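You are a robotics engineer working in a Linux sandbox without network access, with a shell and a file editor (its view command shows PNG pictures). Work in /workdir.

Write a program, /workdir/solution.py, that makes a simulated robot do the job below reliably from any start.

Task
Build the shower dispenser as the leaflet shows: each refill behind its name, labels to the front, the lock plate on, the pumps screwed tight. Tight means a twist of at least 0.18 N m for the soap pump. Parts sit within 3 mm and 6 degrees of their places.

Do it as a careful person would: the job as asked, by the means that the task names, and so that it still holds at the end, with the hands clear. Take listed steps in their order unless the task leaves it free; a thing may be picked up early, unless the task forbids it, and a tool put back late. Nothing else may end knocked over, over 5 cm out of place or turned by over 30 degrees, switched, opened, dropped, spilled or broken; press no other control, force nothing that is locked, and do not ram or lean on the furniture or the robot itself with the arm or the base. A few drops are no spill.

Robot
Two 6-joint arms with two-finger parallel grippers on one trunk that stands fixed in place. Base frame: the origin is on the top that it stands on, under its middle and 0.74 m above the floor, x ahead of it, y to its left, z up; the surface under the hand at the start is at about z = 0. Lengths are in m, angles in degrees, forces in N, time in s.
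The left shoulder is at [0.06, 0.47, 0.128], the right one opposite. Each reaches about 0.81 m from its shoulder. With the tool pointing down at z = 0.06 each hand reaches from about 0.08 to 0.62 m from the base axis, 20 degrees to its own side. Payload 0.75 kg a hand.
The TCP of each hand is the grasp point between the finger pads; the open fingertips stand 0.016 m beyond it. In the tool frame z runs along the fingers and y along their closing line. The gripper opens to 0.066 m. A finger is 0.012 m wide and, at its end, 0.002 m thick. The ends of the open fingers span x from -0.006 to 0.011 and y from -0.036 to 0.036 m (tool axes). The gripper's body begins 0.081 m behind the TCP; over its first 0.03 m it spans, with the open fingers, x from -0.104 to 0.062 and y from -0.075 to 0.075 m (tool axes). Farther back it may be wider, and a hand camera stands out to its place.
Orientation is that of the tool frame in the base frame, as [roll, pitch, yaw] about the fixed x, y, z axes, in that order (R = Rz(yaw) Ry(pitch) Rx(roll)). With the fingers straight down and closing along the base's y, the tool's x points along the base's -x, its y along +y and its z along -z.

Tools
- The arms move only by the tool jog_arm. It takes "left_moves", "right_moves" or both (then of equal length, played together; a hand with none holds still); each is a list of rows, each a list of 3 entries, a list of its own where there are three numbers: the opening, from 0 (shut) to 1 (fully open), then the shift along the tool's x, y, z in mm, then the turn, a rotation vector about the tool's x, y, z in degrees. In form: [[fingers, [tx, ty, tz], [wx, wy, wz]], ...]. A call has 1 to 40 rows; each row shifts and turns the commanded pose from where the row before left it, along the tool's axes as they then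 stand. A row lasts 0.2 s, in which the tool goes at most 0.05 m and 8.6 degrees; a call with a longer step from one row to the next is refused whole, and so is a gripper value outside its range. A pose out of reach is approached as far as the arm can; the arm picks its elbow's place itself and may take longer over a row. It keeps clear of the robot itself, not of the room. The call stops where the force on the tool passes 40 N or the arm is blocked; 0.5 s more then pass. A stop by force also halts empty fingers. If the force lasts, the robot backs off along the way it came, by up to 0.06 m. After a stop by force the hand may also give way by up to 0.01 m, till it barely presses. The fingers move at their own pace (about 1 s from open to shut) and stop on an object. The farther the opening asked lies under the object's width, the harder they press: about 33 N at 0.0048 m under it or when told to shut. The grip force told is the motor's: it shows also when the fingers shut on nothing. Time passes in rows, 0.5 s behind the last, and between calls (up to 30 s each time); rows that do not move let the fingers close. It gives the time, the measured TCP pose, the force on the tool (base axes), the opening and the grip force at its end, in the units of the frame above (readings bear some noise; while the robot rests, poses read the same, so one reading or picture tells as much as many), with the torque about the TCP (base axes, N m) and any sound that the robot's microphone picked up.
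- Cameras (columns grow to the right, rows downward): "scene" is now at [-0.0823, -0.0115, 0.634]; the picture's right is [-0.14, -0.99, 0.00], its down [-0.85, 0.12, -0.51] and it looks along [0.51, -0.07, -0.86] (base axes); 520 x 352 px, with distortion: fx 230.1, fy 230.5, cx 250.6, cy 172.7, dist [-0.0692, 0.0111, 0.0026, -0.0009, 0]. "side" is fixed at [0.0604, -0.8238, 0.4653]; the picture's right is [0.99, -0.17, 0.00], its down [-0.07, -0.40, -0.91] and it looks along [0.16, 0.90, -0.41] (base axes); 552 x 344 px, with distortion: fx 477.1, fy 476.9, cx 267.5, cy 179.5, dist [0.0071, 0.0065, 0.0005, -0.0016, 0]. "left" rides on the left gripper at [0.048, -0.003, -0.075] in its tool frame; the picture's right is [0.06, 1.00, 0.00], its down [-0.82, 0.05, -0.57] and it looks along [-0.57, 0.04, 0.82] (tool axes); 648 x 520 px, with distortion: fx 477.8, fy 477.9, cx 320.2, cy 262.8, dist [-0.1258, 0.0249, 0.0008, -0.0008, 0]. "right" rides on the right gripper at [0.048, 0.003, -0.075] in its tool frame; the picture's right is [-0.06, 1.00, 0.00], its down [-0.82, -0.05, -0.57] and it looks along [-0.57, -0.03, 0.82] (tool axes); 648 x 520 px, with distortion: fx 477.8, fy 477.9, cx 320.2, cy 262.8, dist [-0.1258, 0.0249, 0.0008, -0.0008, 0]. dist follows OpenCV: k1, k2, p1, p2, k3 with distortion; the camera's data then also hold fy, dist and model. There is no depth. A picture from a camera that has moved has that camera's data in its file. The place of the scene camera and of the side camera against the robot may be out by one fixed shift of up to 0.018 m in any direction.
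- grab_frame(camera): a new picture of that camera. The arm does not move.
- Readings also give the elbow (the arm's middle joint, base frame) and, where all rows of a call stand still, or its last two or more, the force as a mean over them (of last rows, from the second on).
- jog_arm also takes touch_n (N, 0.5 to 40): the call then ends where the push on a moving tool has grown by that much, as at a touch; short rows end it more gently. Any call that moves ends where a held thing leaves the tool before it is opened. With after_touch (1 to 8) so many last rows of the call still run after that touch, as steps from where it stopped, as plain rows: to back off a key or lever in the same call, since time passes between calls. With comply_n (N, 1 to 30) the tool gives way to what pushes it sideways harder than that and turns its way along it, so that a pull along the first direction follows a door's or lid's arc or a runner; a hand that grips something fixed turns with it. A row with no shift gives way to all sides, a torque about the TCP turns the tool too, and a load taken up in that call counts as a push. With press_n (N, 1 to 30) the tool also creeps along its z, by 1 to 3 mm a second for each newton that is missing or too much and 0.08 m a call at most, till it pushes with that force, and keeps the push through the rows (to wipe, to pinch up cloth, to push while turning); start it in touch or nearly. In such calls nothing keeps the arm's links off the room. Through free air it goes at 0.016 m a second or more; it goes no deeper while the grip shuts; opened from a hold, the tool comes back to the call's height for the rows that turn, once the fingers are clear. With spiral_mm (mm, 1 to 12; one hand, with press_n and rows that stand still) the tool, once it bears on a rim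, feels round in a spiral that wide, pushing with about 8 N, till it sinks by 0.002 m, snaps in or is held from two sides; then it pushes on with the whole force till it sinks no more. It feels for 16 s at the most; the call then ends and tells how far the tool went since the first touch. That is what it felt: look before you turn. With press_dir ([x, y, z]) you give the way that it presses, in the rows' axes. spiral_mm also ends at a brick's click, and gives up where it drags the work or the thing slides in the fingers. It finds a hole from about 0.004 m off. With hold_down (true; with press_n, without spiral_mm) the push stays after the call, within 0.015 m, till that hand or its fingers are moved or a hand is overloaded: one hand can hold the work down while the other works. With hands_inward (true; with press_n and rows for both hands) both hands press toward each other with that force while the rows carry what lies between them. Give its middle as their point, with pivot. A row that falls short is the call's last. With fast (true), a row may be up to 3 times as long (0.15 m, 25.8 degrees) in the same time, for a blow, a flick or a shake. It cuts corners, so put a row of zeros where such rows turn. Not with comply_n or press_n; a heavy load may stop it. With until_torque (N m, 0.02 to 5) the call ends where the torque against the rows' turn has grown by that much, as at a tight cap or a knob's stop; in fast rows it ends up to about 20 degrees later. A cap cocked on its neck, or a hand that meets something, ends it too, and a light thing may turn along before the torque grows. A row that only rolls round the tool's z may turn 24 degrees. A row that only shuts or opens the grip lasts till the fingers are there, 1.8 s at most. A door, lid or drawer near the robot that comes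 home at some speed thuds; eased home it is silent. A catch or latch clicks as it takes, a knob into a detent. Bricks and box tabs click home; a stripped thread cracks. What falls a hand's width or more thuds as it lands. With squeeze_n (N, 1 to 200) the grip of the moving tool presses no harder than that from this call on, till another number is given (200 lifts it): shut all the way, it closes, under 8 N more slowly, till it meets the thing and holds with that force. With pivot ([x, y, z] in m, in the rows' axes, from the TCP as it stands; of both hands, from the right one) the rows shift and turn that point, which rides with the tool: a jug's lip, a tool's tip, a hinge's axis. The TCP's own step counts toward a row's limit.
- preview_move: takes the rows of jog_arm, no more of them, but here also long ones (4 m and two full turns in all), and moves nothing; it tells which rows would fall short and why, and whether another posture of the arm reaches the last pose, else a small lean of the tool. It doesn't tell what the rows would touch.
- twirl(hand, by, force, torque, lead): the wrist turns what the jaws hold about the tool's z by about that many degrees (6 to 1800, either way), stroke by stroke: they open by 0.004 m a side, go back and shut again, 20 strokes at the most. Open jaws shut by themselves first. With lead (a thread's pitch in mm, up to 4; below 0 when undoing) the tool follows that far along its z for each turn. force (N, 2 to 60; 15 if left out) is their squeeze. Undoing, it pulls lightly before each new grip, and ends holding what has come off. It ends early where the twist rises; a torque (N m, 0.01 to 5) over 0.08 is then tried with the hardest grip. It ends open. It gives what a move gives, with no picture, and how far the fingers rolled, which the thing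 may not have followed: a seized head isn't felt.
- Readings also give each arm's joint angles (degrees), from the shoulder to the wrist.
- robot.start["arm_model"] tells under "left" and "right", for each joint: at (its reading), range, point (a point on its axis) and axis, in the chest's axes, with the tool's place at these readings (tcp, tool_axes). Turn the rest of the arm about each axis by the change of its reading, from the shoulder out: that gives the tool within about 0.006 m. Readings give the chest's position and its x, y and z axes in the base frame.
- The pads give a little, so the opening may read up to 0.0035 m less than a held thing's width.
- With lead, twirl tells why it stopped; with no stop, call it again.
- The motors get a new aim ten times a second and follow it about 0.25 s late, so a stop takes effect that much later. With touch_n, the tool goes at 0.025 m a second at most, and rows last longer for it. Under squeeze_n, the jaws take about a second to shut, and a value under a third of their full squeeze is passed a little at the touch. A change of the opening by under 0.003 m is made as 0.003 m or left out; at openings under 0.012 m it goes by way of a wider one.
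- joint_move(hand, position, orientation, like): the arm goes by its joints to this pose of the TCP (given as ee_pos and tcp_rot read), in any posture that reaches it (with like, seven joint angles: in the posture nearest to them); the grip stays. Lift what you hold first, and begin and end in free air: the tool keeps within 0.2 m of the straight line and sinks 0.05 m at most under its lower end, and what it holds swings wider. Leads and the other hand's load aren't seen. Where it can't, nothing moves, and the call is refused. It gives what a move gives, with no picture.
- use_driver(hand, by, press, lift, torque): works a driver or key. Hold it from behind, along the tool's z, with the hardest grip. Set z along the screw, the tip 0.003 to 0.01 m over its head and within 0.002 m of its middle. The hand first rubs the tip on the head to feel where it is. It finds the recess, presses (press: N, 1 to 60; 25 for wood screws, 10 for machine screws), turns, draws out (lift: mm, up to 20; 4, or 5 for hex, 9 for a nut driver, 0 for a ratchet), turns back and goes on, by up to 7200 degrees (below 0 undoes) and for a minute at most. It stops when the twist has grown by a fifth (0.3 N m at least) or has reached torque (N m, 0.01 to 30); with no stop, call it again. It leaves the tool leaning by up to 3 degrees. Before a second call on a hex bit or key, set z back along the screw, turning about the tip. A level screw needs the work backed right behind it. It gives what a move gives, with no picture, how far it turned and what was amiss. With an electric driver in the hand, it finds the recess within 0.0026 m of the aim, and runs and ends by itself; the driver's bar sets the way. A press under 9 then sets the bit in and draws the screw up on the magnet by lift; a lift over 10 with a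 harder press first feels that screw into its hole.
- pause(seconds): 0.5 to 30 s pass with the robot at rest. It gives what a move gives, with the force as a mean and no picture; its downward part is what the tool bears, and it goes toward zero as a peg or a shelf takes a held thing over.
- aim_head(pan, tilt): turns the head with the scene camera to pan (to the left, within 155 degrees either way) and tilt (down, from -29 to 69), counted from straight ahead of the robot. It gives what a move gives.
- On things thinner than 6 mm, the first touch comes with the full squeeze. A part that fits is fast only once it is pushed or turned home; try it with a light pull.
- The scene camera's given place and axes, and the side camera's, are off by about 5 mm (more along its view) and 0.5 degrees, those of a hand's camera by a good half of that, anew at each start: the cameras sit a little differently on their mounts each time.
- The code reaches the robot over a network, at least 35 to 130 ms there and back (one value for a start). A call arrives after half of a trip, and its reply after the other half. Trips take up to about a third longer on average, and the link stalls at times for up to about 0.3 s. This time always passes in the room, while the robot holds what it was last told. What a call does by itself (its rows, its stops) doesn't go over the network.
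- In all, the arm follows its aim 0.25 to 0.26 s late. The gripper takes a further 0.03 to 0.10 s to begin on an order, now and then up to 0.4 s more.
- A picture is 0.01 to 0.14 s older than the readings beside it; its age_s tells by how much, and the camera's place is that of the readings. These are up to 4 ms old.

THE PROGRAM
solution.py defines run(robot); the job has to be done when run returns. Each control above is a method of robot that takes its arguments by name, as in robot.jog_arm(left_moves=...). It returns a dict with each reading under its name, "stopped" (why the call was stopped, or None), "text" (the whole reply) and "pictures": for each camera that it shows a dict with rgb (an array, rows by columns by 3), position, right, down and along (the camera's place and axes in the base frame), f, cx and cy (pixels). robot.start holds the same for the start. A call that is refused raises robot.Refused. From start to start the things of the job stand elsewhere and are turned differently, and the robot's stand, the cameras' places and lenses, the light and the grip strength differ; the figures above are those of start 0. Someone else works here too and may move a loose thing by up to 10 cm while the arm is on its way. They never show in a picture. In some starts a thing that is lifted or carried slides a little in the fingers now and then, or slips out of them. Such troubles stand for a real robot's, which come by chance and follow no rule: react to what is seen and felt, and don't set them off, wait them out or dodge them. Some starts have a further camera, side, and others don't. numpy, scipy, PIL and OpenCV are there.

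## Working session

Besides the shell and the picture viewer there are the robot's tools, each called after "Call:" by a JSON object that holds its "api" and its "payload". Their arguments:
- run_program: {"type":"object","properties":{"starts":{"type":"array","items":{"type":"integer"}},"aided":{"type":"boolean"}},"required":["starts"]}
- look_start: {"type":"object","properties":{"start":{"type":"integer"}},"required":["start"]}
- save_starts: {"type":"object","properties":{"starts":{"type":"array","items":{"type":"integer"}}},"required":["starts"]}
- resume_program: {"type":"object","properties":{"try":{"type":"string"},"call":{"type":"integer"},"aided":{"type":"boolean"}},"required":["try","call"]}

Start 0 reads:
time_s: 0.0
left_ee_pos: [0.2819, 0.0643, 0.2742]
left_tcp_rot: [178.9, -0.6, 179.7]
left_ft_force: [-0.4, 0.3, -0.1]
left_ft_torque: [-0.01, 0.01, 0.0]
left_opening: 0.066
left_finger_force: 0.1
left_joint angles: [61.3, 26.0, 0.0, 44.1, 0.0, 111.2, 61.0]
left_elbow: [0.149, 0.3081, 0.372]
right_ee_pos: [0.2934, -0.1973, 0.2746]
right_tcp_rot: [-179.3, -0.7, -179.7]
right_ft_force: [0.0, 0.3, 0.9]
right_ft_torque: [-0.02, -0.01, 0.01]
right_opening: 0.066
right_finger_force: 0.0
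right_joint angles: [49.4, 1.3, 0.0, 79.6, 0.1, 100.2, 49.0]
right_elbow: [0.103, -0.4202, 0.4269]
chest position: [-0.0001, -0.0001, 0.128]
chest axes: [[1.0, 0.0004, 0.0], [-0.0004, 1.0, 0.0], [0.0, 0.0, 1.0]]
head pan, tilt: [-8.4, 59.2]
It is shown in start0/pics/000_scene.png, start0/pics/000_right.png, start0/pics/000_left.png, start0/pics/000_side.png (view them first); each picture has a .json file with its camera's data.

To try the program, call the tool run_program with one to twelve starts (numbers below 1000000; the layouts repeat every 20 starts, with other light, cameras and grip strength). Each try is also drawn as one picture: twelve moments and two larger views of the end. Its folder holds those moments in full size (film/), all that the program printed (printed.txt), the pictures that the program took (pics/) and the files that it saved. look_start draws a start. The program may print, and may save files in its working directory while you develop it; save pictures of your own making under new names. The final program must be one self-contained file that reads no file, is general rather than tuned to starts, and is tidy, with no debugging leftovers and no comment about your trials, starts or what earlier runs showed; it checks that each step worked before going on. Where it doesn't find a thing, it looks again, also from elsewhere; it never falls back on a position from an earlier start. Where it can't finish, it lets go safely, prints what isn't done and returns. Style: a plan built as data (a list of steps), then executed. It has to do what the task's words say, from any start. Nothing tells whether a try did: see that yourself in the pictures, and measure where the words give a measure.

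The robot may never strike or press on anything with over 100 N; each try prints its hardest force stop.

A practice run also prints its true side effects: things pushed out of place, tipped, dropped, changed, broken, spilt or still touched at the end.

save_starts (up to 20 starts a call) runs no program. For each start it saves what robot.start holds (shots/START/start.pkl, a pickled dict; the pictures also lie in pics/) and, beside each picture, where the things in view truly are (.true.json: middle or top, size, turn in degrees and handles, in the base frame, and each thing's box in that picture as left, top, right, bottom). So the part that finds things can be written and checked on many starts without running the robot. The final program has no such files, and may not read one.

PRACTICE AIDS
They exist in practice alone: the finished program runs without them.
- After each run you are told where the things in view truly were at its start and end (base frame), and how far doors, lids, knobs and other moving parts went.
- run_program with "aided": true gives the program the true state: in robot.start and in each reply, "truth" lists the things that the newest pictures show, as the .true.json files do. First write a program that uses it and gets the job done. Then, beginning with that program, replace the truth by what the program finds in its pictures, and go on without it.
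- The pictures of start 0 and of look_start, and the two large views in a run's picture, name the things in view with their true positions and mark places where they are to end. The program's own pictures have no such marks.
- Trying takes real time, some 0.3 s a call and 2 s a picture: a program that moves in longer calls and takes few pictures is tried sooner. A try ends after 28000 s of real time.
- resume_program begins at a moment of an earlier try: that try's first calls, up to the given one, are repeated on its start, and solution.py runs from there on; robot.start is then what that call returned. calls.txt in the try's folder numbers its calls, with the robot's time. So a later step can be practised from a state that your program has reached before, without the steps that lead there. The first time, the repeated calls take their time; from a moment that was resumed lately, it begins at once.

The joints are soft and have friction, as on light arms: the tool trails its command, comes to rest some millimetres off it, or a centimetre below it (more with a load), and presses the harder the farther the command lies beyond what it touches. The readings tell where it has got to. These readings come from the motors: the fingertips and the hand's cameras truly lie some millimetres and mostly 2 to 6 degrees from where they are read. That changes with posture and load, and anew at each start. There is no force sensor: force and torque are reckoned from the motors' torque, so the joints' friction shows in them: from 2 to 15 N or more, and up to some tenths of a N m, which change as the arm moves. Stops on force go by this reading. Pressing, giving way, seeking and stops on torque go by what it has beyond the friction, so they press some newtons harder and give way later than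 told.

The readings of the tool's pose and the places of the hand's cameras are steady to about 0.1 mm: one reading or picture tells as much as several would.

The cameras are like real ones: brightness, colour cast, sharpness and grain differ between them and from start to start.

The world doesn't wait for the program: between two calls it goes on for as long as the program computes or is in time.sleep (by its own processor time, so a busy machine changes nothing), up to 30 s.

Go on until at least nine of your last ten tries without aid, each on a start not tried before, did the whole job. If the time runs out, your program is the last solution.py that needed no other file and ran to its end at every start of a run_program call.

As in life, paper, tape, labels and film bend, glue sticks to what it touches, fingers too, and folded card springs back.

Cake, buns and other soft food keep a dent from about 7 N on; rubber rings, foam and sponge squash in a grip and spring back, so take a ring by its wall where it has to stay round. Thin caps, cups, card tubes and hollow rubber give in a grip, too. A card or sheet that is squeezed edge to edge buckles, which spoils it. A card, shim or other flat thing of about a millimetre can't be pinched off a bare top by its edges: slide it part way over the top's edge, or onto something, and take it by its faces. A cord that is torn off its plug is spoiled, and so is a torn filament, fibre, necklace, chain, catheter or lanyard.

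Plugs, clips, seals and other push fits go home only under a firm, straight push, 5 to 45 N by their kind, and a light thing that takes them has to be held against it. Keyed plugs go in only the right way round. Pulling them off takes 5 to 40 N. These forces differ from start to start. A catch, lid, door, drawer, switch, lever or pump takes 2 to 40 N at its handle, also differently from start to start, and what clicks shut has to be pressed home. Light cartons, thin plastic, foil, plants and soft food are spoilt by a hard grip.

```bash
cd /workdir; ls -laR . | head -60; for f in start0/pics/*.json; do echo $f; cat $f; echo; done; nproc; free -g; python3 -V; pip list 2>/dev/null
```

```text
.:
total 16
drwxr-xr-x  4 agent agent 4096 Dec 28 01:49 .
drwxr-xr-x 22 root  root  4096 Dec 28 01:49 ..
drwxr-xr-x  2 agent agent 4096 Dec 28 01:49 pics
drwxr-xr-x  3 agent agent 4096 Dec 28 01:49 start0

./pics:
total 8
drwxr-xr-x 2 agent agent 4096 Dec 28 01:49 .
drwxr-xr-x 4 agent agent 4096 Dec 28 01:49 ..

./start0:
total 12
drwxr-xr-x 3 agent agent 4096 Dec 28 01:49 .
drwxr-xr-x 4 agent agent 4096 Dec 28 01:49 ..
drwxr-xr-x 2 agent agent 4096 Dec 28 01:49 pics

./start0/pics:
total 1488
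drwxr-xr-x 2 agent agent   4096 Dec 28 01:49 .
drwxr-xr-x 3 agent agent   4096 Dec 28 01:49 ..
-rw-r--r-- 1 agent agent    273 Jan  1  1970 000_left.json
-rw-r--r-- 1 agent agent 475138 Jan  1  1970 000_left.png
-rw-r--r-- 1 agent agent    277 Jan  1  1970 000_right.json
-rw-r--r-- 1 agent agent 445658 Jan  1  1970 000_right.png
-rw-r--r-- 1 agent agent    279 Jan  1  1970 000_scene.json
-rw-r--r-- 1 agent agent 288348 Jan  1  1970 000_scene.png
-rw-r--r-- 1 agent agent    277 Jan  1  1970 000_side.json
-rw-r--r-- 1 agent agent 279494 Jan  1  1970 000_side.png
start0/pics/000_left.json
{"position": [0.235, 0.06, 0.3505], "right": [-0.0552, 0.9983, 0.0219], "down": [0.8221, 0.033, 0.5683], "along": [0.5666, 0.0494, -0.8225], "f": 477.8, "cx": 320.2, "cy": 262.8, "fy": 477.9, "dist": [-0.1258, 0.0249, 0.0008, -0.0008, 0], "model": "radial", "age_s": 0.037}
start0/pics/000_right.json
{"position": [0.2464, -0.1936, 0.3494], "right": [0.0536, 0.9985, -0.0117], "down": [0.8233, -0.0375, 0.5665], "along": [0.5652, -0.04, -0.824], "f": 477.8, "cx": 320.2, "cy": 262.8, "fy": 477.9, "dist": [-0.1258, 0.0249, 0.0008, -0.0008, 0], "model": "radial", "age_s": 0.023}
start0/pics/000_scene.json
{"position": [-0.0823, -0.0115, 0.634], "right": [-0.1449, -0.9894, 0.0], "down": [-0.8501, 0.1245, -0.5118], "along": [0.5064, -0.0742, -0.8591], "f": 230.1, "cx": 250.6, "cy": 172.7, "fy": 230.5, "dist": [-0.0692, 0.0111, 0.0026, -0.0009, 0], "model": "radial", "age_s": 0.019}
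start0/pics/000_side.json
{"position": [0.0604, -0.8238, 0.4653], "right": [0.9851, -0.1721, 0.0], "down": [-0.0706, -0.4042, -0.9119], "along": [0.1569, 0.8983, -0.4104], "f": 477.1, "cx": 267.5, "cy": 179.5, "fy": 476.9, "dist": [0.0071, 0.0065, 0.0005, -0.0016, 0], "model": "radial", "age_s": 0.039}
2
               total        used        free      shared  buff/cache   available
Mem:               3           0           3           0           0           3
Swap:              0           0           0
Python 3.13.15
```

View /workdir/start0/pics/000_scene.png

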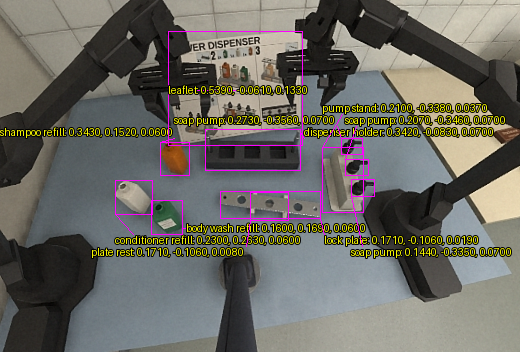

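View /workdir/start0/pics/000_right.png

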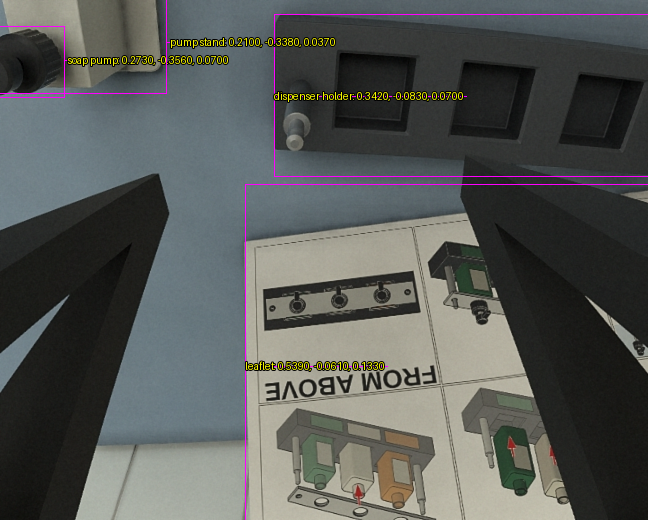

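View /workdir/start0/pics/000_left.png

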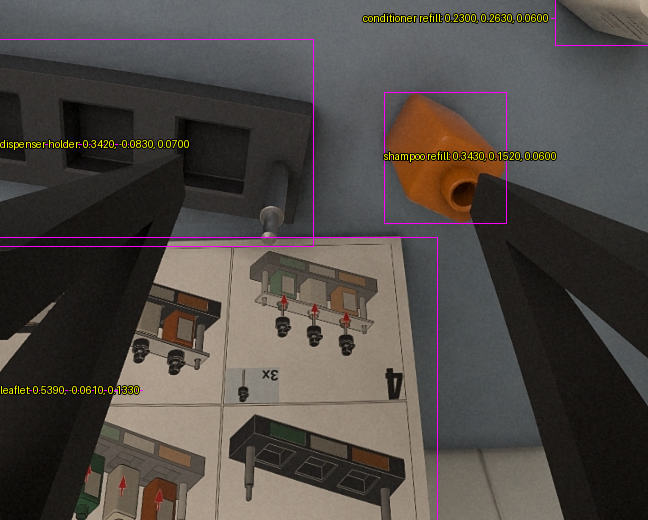

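View /workdir/start0/pics/000_side.png

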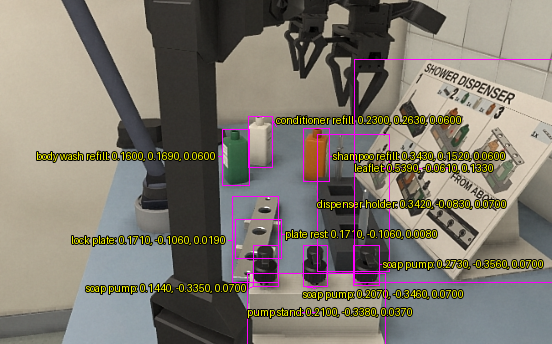

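Call:
{"api": "save_starts", "payload": {"starts": [0,1,2,3,4,5,6,7,8,9,10,11,12,13,14,15,16,17,18,19]}}

```text
shots/0: start.pkl, pics/000_scene.true.json, pics/000_right.true.json, pics/000_left.true.json, pics/000_side.true.json
shots/1: start.pkl, pics/000_scene.true.json, pics/000_right.true.json, pics/000_left.true.json, pics/000_side.true.json
shots/2: start.pkl, pics/000_scene.true.json, pics/000_right.true.json, pics/000_left.true.json, pics/000_side.true.json
shots/3: start.pkl, pics/000_scene.true.json, pics/000_right.true.json, pics/000_left.true.json, pics/000_side.true.json
shots/4: start.pkl, pics/000_scene.true.json, pics/000_right.true.json, pics/000_left.true.json, pics/000_side.true.json
shots/5: start.pkl, pics/000_scene.true.json, pics/000_right.true.json, pics/000_left.true.json, pics/000_side.true.json
shots/6: start.pkl, pics/000_scene.true.json, pics/000_right.true.json, pics/000_left.true.json, pics/000_side.true.json
shots/7: start.pkl, pics/000_scene.true.json, pics/000_right.true.json, pics/000_left.true.json, pics/000_side.true.json
shots/8: start.pkl, pics/000_scene.true.json, pics/000_right.true.json, pics/000_left.true.json, pics/000_side.true.json
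shots/9: start.pkl, pics/000_scene.true.json, pics/000_right.true.json, pics/000_left.true.json, pics/000_side.true.json
shots/10: start.pkl, pics/000_scene.true.json, pics/000_right.true.json, pics/000_left.true.json, pics/000_side.true.json
shots/11: start.pkl, pics/000_scene.true.json, pics/000_right.true.json, pics/000_left.true.json, pics/000_side.true.json
shots/12: start.pkl, pics/000_scene.true.json, pics/000_right.true.json, pics/000_left.true.json, pics/000_side.true.json
shots/13: start.pkl, pics/000_scene.true.json, pics/000_right.true.json, pics/000_left.true.json, pics/000_side.true.json
shots/14: start.pkl, pics/000_scene.true.json, pics/000_right.true.json, pics/000_left.true.json, pics/000_side.true.json
shots/15: start.pkl, pics/000_scene.true.json, pics/000_right.true.json, pics/000_left.true.json, pics/000_side.true.json
shots/16: start.pkl, pics/000_scene.true.json, pics/000_right.true.json, pics/000_left.true.json, pics/000_side.true.json
shots/17: start.pkl, pics/000_scene.true.json, pics/000_right.true.json, pics/000_left.true.json, pics/000_side.true.json
shots/18: start.pkl, pics/000_scene.true.json, pics/000_right.true.json, pics/000_left.true.json, pics/000_side.true.json
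shots/19: start.pkl, pics/000_scene.true.json, pics/000_right.true.json, pics/000_left.true.json, pics/000_side.true.json
```

```bash
cd /workdir; ls -R shots | head -40; python3 -c "
import numpy, scipy, cv2, PIL
print(numpy.__version__, scipy.__version__, cv2.__version__, PIL.__version__)"; which gcc g++; python3 -c "import matplotlib"
```

```text
shots:
0
1
10
11
12
13
14
15
16
17
18
19
2
3
4
5
6
7
8
9

shots/0:
pics
start.pkl

shots/0/pics:
000_left.json
000_left.png
000_left.true.json
000_right.json
000_right.png
000_right.true.json
000_scene.json
000_scene.png
000_scene.true.json
000_side.json
000_side.png
000_side.true.json

2.3.5 1.16.1 4.12.0 12.3.0which: no gcc in (/usr/local/sbin:/usr/local/bin:/usr/sbin:/usr/bin:/sbin:/bin)
which: no g++ in (/usr/local/sbin:/usr/local/bin:/usr/sbin:/usr/bin:/sbin:/bin)
Traceback (most recent call last):
  File "<string>", line 1, in <module>
    import matplotlib
ModuleNotFoundError: No module named 'matplotlib'
```

```bash
cd /workdir; cat shots/0/pics/000_scene.true.json; echo; python3 -c "
import pickle, numpy as np
s=pickle.load(open('shots/0/start.pkl','rb'))
for k,v in s.items():
    if k=='pictures':
        for c,p in v.items(): print(c,{kk:(vv if kk!='rgb' else vv.shape) for kk,vv in p.items()})
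    else: print(k,':',v)
"
```

```text
{"time_s": 0.0, "things": [{"name": "dispenser holder", "centre": [0.342, -0.083, 0.07], "size": [0.29, 0.084, 0.14], "yaw": 81.0, "tilt": 0, "foot_top_z": [0.0, 0.14], "box": [205, 129, 300, 170]}, {"name": "shampoo refill", "centre": [0.343, 0.152, 0.06], "size": [0.048, 0.048, 0.119], "yaw": 67.0, "tilt": 0, "foot_top_z": [0.0, 0.119], "box": [160, 142, 189, 175]}, {"name": "conditioner refill", "centre": [0.23, 0.263, 0.06], "size": [0.048, 0.048, 0.119], "yaw": 62.0, "tilt": 0, "foot_top_z": [0.0, 0.119], "box": [115, 180, 152, 214]}, {"name": "body wash refill", "centre": [0.16, 0.169, 0.06], "size": [0.048, 0.048, 0.119], "yaw": -78.0, "tilt": 0, "foot_top_z": [0.0, 0.119], "box": [151, 200, 182, 234]}, {"name": "lock plate", "centre": [0.171, -0.106, 0.019], "size": [0.28, 0.042, 0.006], "yaw": -107.0, "tilt": 0, "foot_top_z": [0.016, 0.022], "box": [220, 191, 320, 218]}, {"name": "soap pump", "centre": [0.144, -0.335, 0.07], "size": [0.031, 0.044, 0.116], "yaw": -9.0, "tilt": 2, "foot_top_z": [0.011, 0.129], "box": [351, 179, 374, 196]}, {"name": "soap pump", "centre": [0.207, -0.346, 0.07], "size": [0.031, 0.044, 0.116], "yaw": -9.0, "tilt": 2, "foot_top_z": [0.011, 0.129], "box": [345, 159, 368, 175]}, {"name": "soap pump", "centre": [0.273, -0.356, 0.07], "size": [0.031, 0.044, 0.116], "yaw": -9.0, "tilt": 2, "foot_top_z": [0.011, 0.129], "box": [341, 138, 362, 154]}, {"name": "pump stand", "centre": [0.21, -0.338, 0.037], "size": [0.09, 0.18, 0.074], "yaw": -99.0, "tilt": 0, "foot_top_z": [0.0, 0.074], "box": [322, 147, 363, 212]}, {"name": "plate rest", "centre": [0.171, -0.106, 0.008], "size": [0.102, 0.068, 0.016], "yaw": -107.0, "tilt": 0, "foot_top_z": [0.0, 0.016], "box": [250, 192, 288, 220]}, {"name": "leaflet",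 "centre": [0.539, -0.061, 0.133], "size": [0.42, 0.193, 0.265], "yaw": -87.0, "tilt": 0, "foot_top_z": [0.0, 0.265], "box": [168, 31, 302, 145]}]}
stopped : None
text : time_s: 0.0
left_ee_pos: [0.2819, 0.0643, 0.2742]
left_tcp_rot: [178.9, -0.6, 179.7]
left_ft_force: [-0.4, 0.3, -0.1]
left_ft_torque: [-0.01, 0.01, 0.0]
left_opening: 0.066
left_finger_force: 0.1
left_joint angles: [61.3, 26.0, 0.0, 44.1, 0.0, 111.2, 61.0]
left_elbow: [0.149, 0.3081, 0.372]
right_ee_pos: [0.2934, -0.1973, 0.2746]
right_tcp_rot: [-179.3, -0.7, -179.7]
right_ft_force: [0.0, 0.3, 0.9]
right_ft_torque: [-0.02, -0.01, 0.01]
right_opening: 0.066
right_finger_force: 0.0
right_joint angles: [49.4, 1.3, 0.0, 79.6, 0.1, 100.2, 49.0]
right_elbow: [0.103, -0.4202, 0.4269]
chest position: [-0.0001, -0.0001, 0.128]
chest axes: [[1.0, 0.0004, 0.0], [-0.0004, 1.0, 0.0], [0.0, 0.0, 1.0]]
head pan, tilt: [-8.4, 59.2]
time_s : 0.0
left_ee_pos : [0.2819, 0.0643, 0.2742]
left_tcp_rot : [178.9, -0.6, 179.7]
left_ft_force : [-0.4, 0.3, -0.1]
left_ft_torque : [-0.01, 0.01, 0.0]
left_opening : 0.066
left_finger_force : 0.1
left_joint angles : [61.3, 26.0, 0.0, 44.1, 0.0, 111.2, 61.0]
left_elbow : [0.149, 0.3081, 0.372]
right_ee_pos : [0.2934, -0.1973, 0.2746]
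right_tcp_rot : [-179.3, -0.7, -179.7]
right_ft_force : [0.0, 0.3, 0.9]
right_ft_torque : [-0.02, -0.01, 0.01]
right_opening : 0.066
right_finger_force : 0.0
right_joint angles : [49.4, 1.3, 0.0, 79.6, 0.1, 100.2, 49.0]
right_elbow : [0.103, -0.4202, 0.4269]
chest position : [-0.0001, -0.0001, 0.128]
chest axes : [[1.0, 0.0004, 0.0], [-0.0004, 1.0, 0.0], [0.0, 0.0, 1.0]]
head pan, tilt : [-8.4, 59.2]
scene {'position': array([-0.0823, -0.0115,  0.634 ]), 'right': array([-0.1449, -0.9894,  0.    ]), 'down': array([-0.8501,  0.1245, -0.5118]), 'along': array([ 0.5064, -0.0742, -0.8591]), 'f': 230.1, 'cx': 250.6, 'cy': 172.7, 'fy': 230.5, 'dist': array([-0.0692,  0.0111,  0.0026, -0.0009,  0.    ]), 'model': 'radial', 'age_s': 0.019, 'rgb': (352, 520, 3)}
right {'position': array([ 0.2464, -0.1936,  0.3494]), 'right': array([ 0.0536,  0.9985, -0.0117]), 'down': array([ 0.8233, -0.0375,  0.5665]), 'along': array([ 0.5652, -0.04  , -0.824 ]), 'f': 477.8, 'cx': 320.2, 'cy': 262.8, 'fy': 477.9, 'dist': array([-0.1258,  0.0249,  0.0008, -0.0008,  0.    ]), 'model': 'radial', 'age_s': 0.023, 'rgb': (520, 648, 3)}
left {'position': array([0.235 , 0.06  , 0.3505]), 'right': array([-0.0552,  0.9983,  0.0219]), 'down': array([0.8221, 0.033 , 0.5683]), 'along': array([ 0.5666,  0.0494, -0.8225]), 'f': 477.8, 'cx': 320.2, 'cy': 262.8, 'fy': 477.9, 'dist': array([-0.1258,  0.0249,  0.0008, -0.0008,  0.    ]), 'model': 'radial', 'age_s': 0.037, 'rgb': (520, 648, 3)}
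side {'position': array([ 0.0604, -0.8238,  0.4653]), 'right': array([ 0.9851, -0.1721,  0.    ]), 'down': array([-0.0706, -0.4042, -0.9119]), 'along': array([ 0.1569,  0.8983, -0.4104]), 'f': 477.1, 'cx': 267.5, 'cy': 179.5, 'fy': 476.9, 'dist': array([ 0.0071,  0.0065,  0.0005, -0.0016,  0.    ]), 'model': 'radial', 'age_s': 0.039, 'rgb': (344, 552, 3)}
arm_model : {'left': {'at': [61.32, 26.0, 0.0, 44.06, 0.03, 111.25, 61.0], 'range': [[-175.0, 175.0], [-104.0, 70.0], [0.0, 0.0], [2.0, 178.0], [-175.0, 175.0], [-105.0, 126.0], [-175.0, 175.0]], 'point': [[0.06, 0.47, -0.048], [0.06, 0.47, 0.0], [0.06, 0.47, 0.0], [0.1488, 0.3077, 0.2436], [0.239, 0.1428, 0.3118], [0.2841, 0.0603, 0.3459], [0.283, 0.0623, 0.2412]], 'axis': [[0.0, 0.0, -1.0], [0.8773, 0.4799, 0.0], [0.0, 0.0, 0.0], [0.8773, 0.4799, 0.0], [-0.4512, 0.8247, -0.3411], [0.8774, 0.4798, -0.0005], [0.0113, -0.0197, 0.9997]], 'slides': [False, False, False, False, False, False, False], 'tcp': [0.282, 0.0642, 0.1462], 'tool_axes': [[-0.9999, 0.0048, 0.0106], [0.005, 0.9998, 0.0196], [-0.0105, 0.0197, -0.9998]]}, 'right': {'at': [49.38, 1.28, 0.0, 79.57, 0.09, 100.2, 49.03], 'range': [[-175.0, 175.0], [-104.0, 70.0], [0.0, 0.0], [2.0, 178.0], [-175.0, 175.0], [-105.0, 126.0], [-175.0, 175.0]], 'point': [[0.06, -0.47, -0.048], [0.06, -0.47, 0.0], [0.06, -0.47, 0.0], [0.1031, -0.4197, 0.2986], [0.2316, -0.2699, 0.3305], [0.2959, -0.1949, 0.3464], [0.2946, -0.1963, 0.2417]], 'axis': [[0.0, 0.0, 1.0], [-0.7591, 0.651, 0.0], [0.0, 0.0, 0.0], [-0.7591, 0.651, 0.0], [0.6427, 0.7494, 0.1592], [-0.7592, 0.6508, 0.0016], [-0.013, -0.0127, -0.9998]], 'slides': [False, False, False, False, False, False, False], 'tcp': [0.2934, -0.1975, 0.1467], 'tool_axes': [[-0.9999, -0.0056, 0.0123], [-0.0057, 0.9999, -0.0126], [-0.0122,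 -0.0127, -0.9998]]}}
```

```bash
cd /workdir; mkdir -p tmp; python3 -c "
import pickle, numpy as np, cv2
ims=[]
for i in range(20):
    s=pickle.load(open(f'shots/{i}/start.pkl','rb'))
    im=s['pictures']['scene']['rgb']; print(i,im.shape, list(s['pictures']), s['pictures']['scene']['position'], s['pictures']['scene']['f'], s['pictures']['left']['f'], s['pictures']['left']['rgb'].shape)
    im=cv2.resize(im,(520,352)); cv2.putText(im,str(i),(5,25),0,0.9,(255,0,0),2)
    ims.append(im[:,:,::-1])
cv2.imwrite('tmp/a.png',np.vstack([np.hstack(ims[r*3:r*3+3]) for r in range(3)]))
cv2.imwrite('tmp/b.png',np.vstack([np.hstack((ims+[ims[0]])[9+r*3:9+r*3+3]) for r in range(4)]))
"
```

```text
0 (352, 520, 3) ['scene', 'right', 'left', 'side'] [-0.0823 -0.0115  0.634 ] 230.1 477.8 (520, 648, 3)
1 (352, 520, 3) ['scene', 'right', 'left', 'side'] [-0.0774 -0.0141  0.6392] 277.4 477.8 (520, 648, 3)
2 (352, 520, 3) ['scene', 'right', 'left', 'side'] [-0.0829  0.0017  0.6326] 301.8 477.8 (520, 648, 3)
3 (352, 520, 3) ['scene', 'right', 'left', 'side'] [-0.0777 -0.0089  0.6381] 237.7 477.8 (520, 648, 3)
4 (352, 520, 3) ['scene', 'right', 'left', 'side'] [-0.0889 -0.0093  0.628 ] 255.3 477.8 (520, 648, 3)
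5 (352, 520, 3) ['scene', 'right', 'left', 'side'] [-0.0965  0.0057  0.6221] 229.6 477.8 (520, 648, 3)
6 (352, 520, 3) ['scene', 'right', 'left', 'side'] [-0.0705 -0.0097  0.6466] 297.9 477.8 (520, 648, 3)
7 (352, 520, 3) ['scene', 'right', 'left', 'side'] [-0.0693 -0.002   0.6474] 231.1 477.8 (520, 648, 3)
8 (352, 520, 3) ['scene', 'right', 'left', 'side'] [-0.0833  0.0146  0.6336] 236.1 477.8 (520, 648, 3)
9 (352, 520, 3) ['scene', 'right', 'left', 'side'] [-0.0947 -0.0054  0.6234] 278.0 477.8 (520, 648, 3)
10 (352, 520, 3) ['scene', 'right', 'left', 'side'] [-0.0678 -0.0018  0.6494] 231.5 477.8 (520, 648, 3)
11 (352, 520, 3) ['scene', 'right', 'left', 'side'] [-0.0701  0.0024  0.6463] 296.5 477.8 (520, 648, 3)
12 (352, 520, 3) ['scene', 'right', 'left', 'side'] [-0.0866 -0.0025  0.6294] 280.9 477.8 (520, 648, 3)
13 (352, 520, 3) ['scene', 'right', 'left', 'side'] [-0.0722 -0.0239  0.6478] 290.4 477.8 (520, 648, 3)
14 (352, 520, 3) ['scene', 'right', 'left', 'side'] [-0.0795 -0.0062  0.6361] 297.5 477.8 (520, 648, 3)
15 (352, 520, 3) ['scene', 'right', 'left', 'side'] [-0.0755  0.005   0.6401] 255.8 477.8 (520, 648, 3)
16 (352, 520, 3) ['scene', 'right', 'left', 'side'] [-0.0849  0.0061  0.631 ] 290.3 477.8 (520, 648, 3)
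17 (352, 520, 3) ['scene', 'right', 'left', 'side'] [-0.0798 -0.0156  0.6372] 269.5 477.8 (520, 648, 3)
18 (352, 520, 3) ['scene', 'right', 'left', 'side'] [-0.0866  0.0063  0.6295] 259.2 477.8 (520, 648, 3)
19 (352, 520, 3) ['scene', 'right', 'left', 'side'] [-0.0932  0.0137  0.6253] 228.2 477.8 (520, 648, 3)
```

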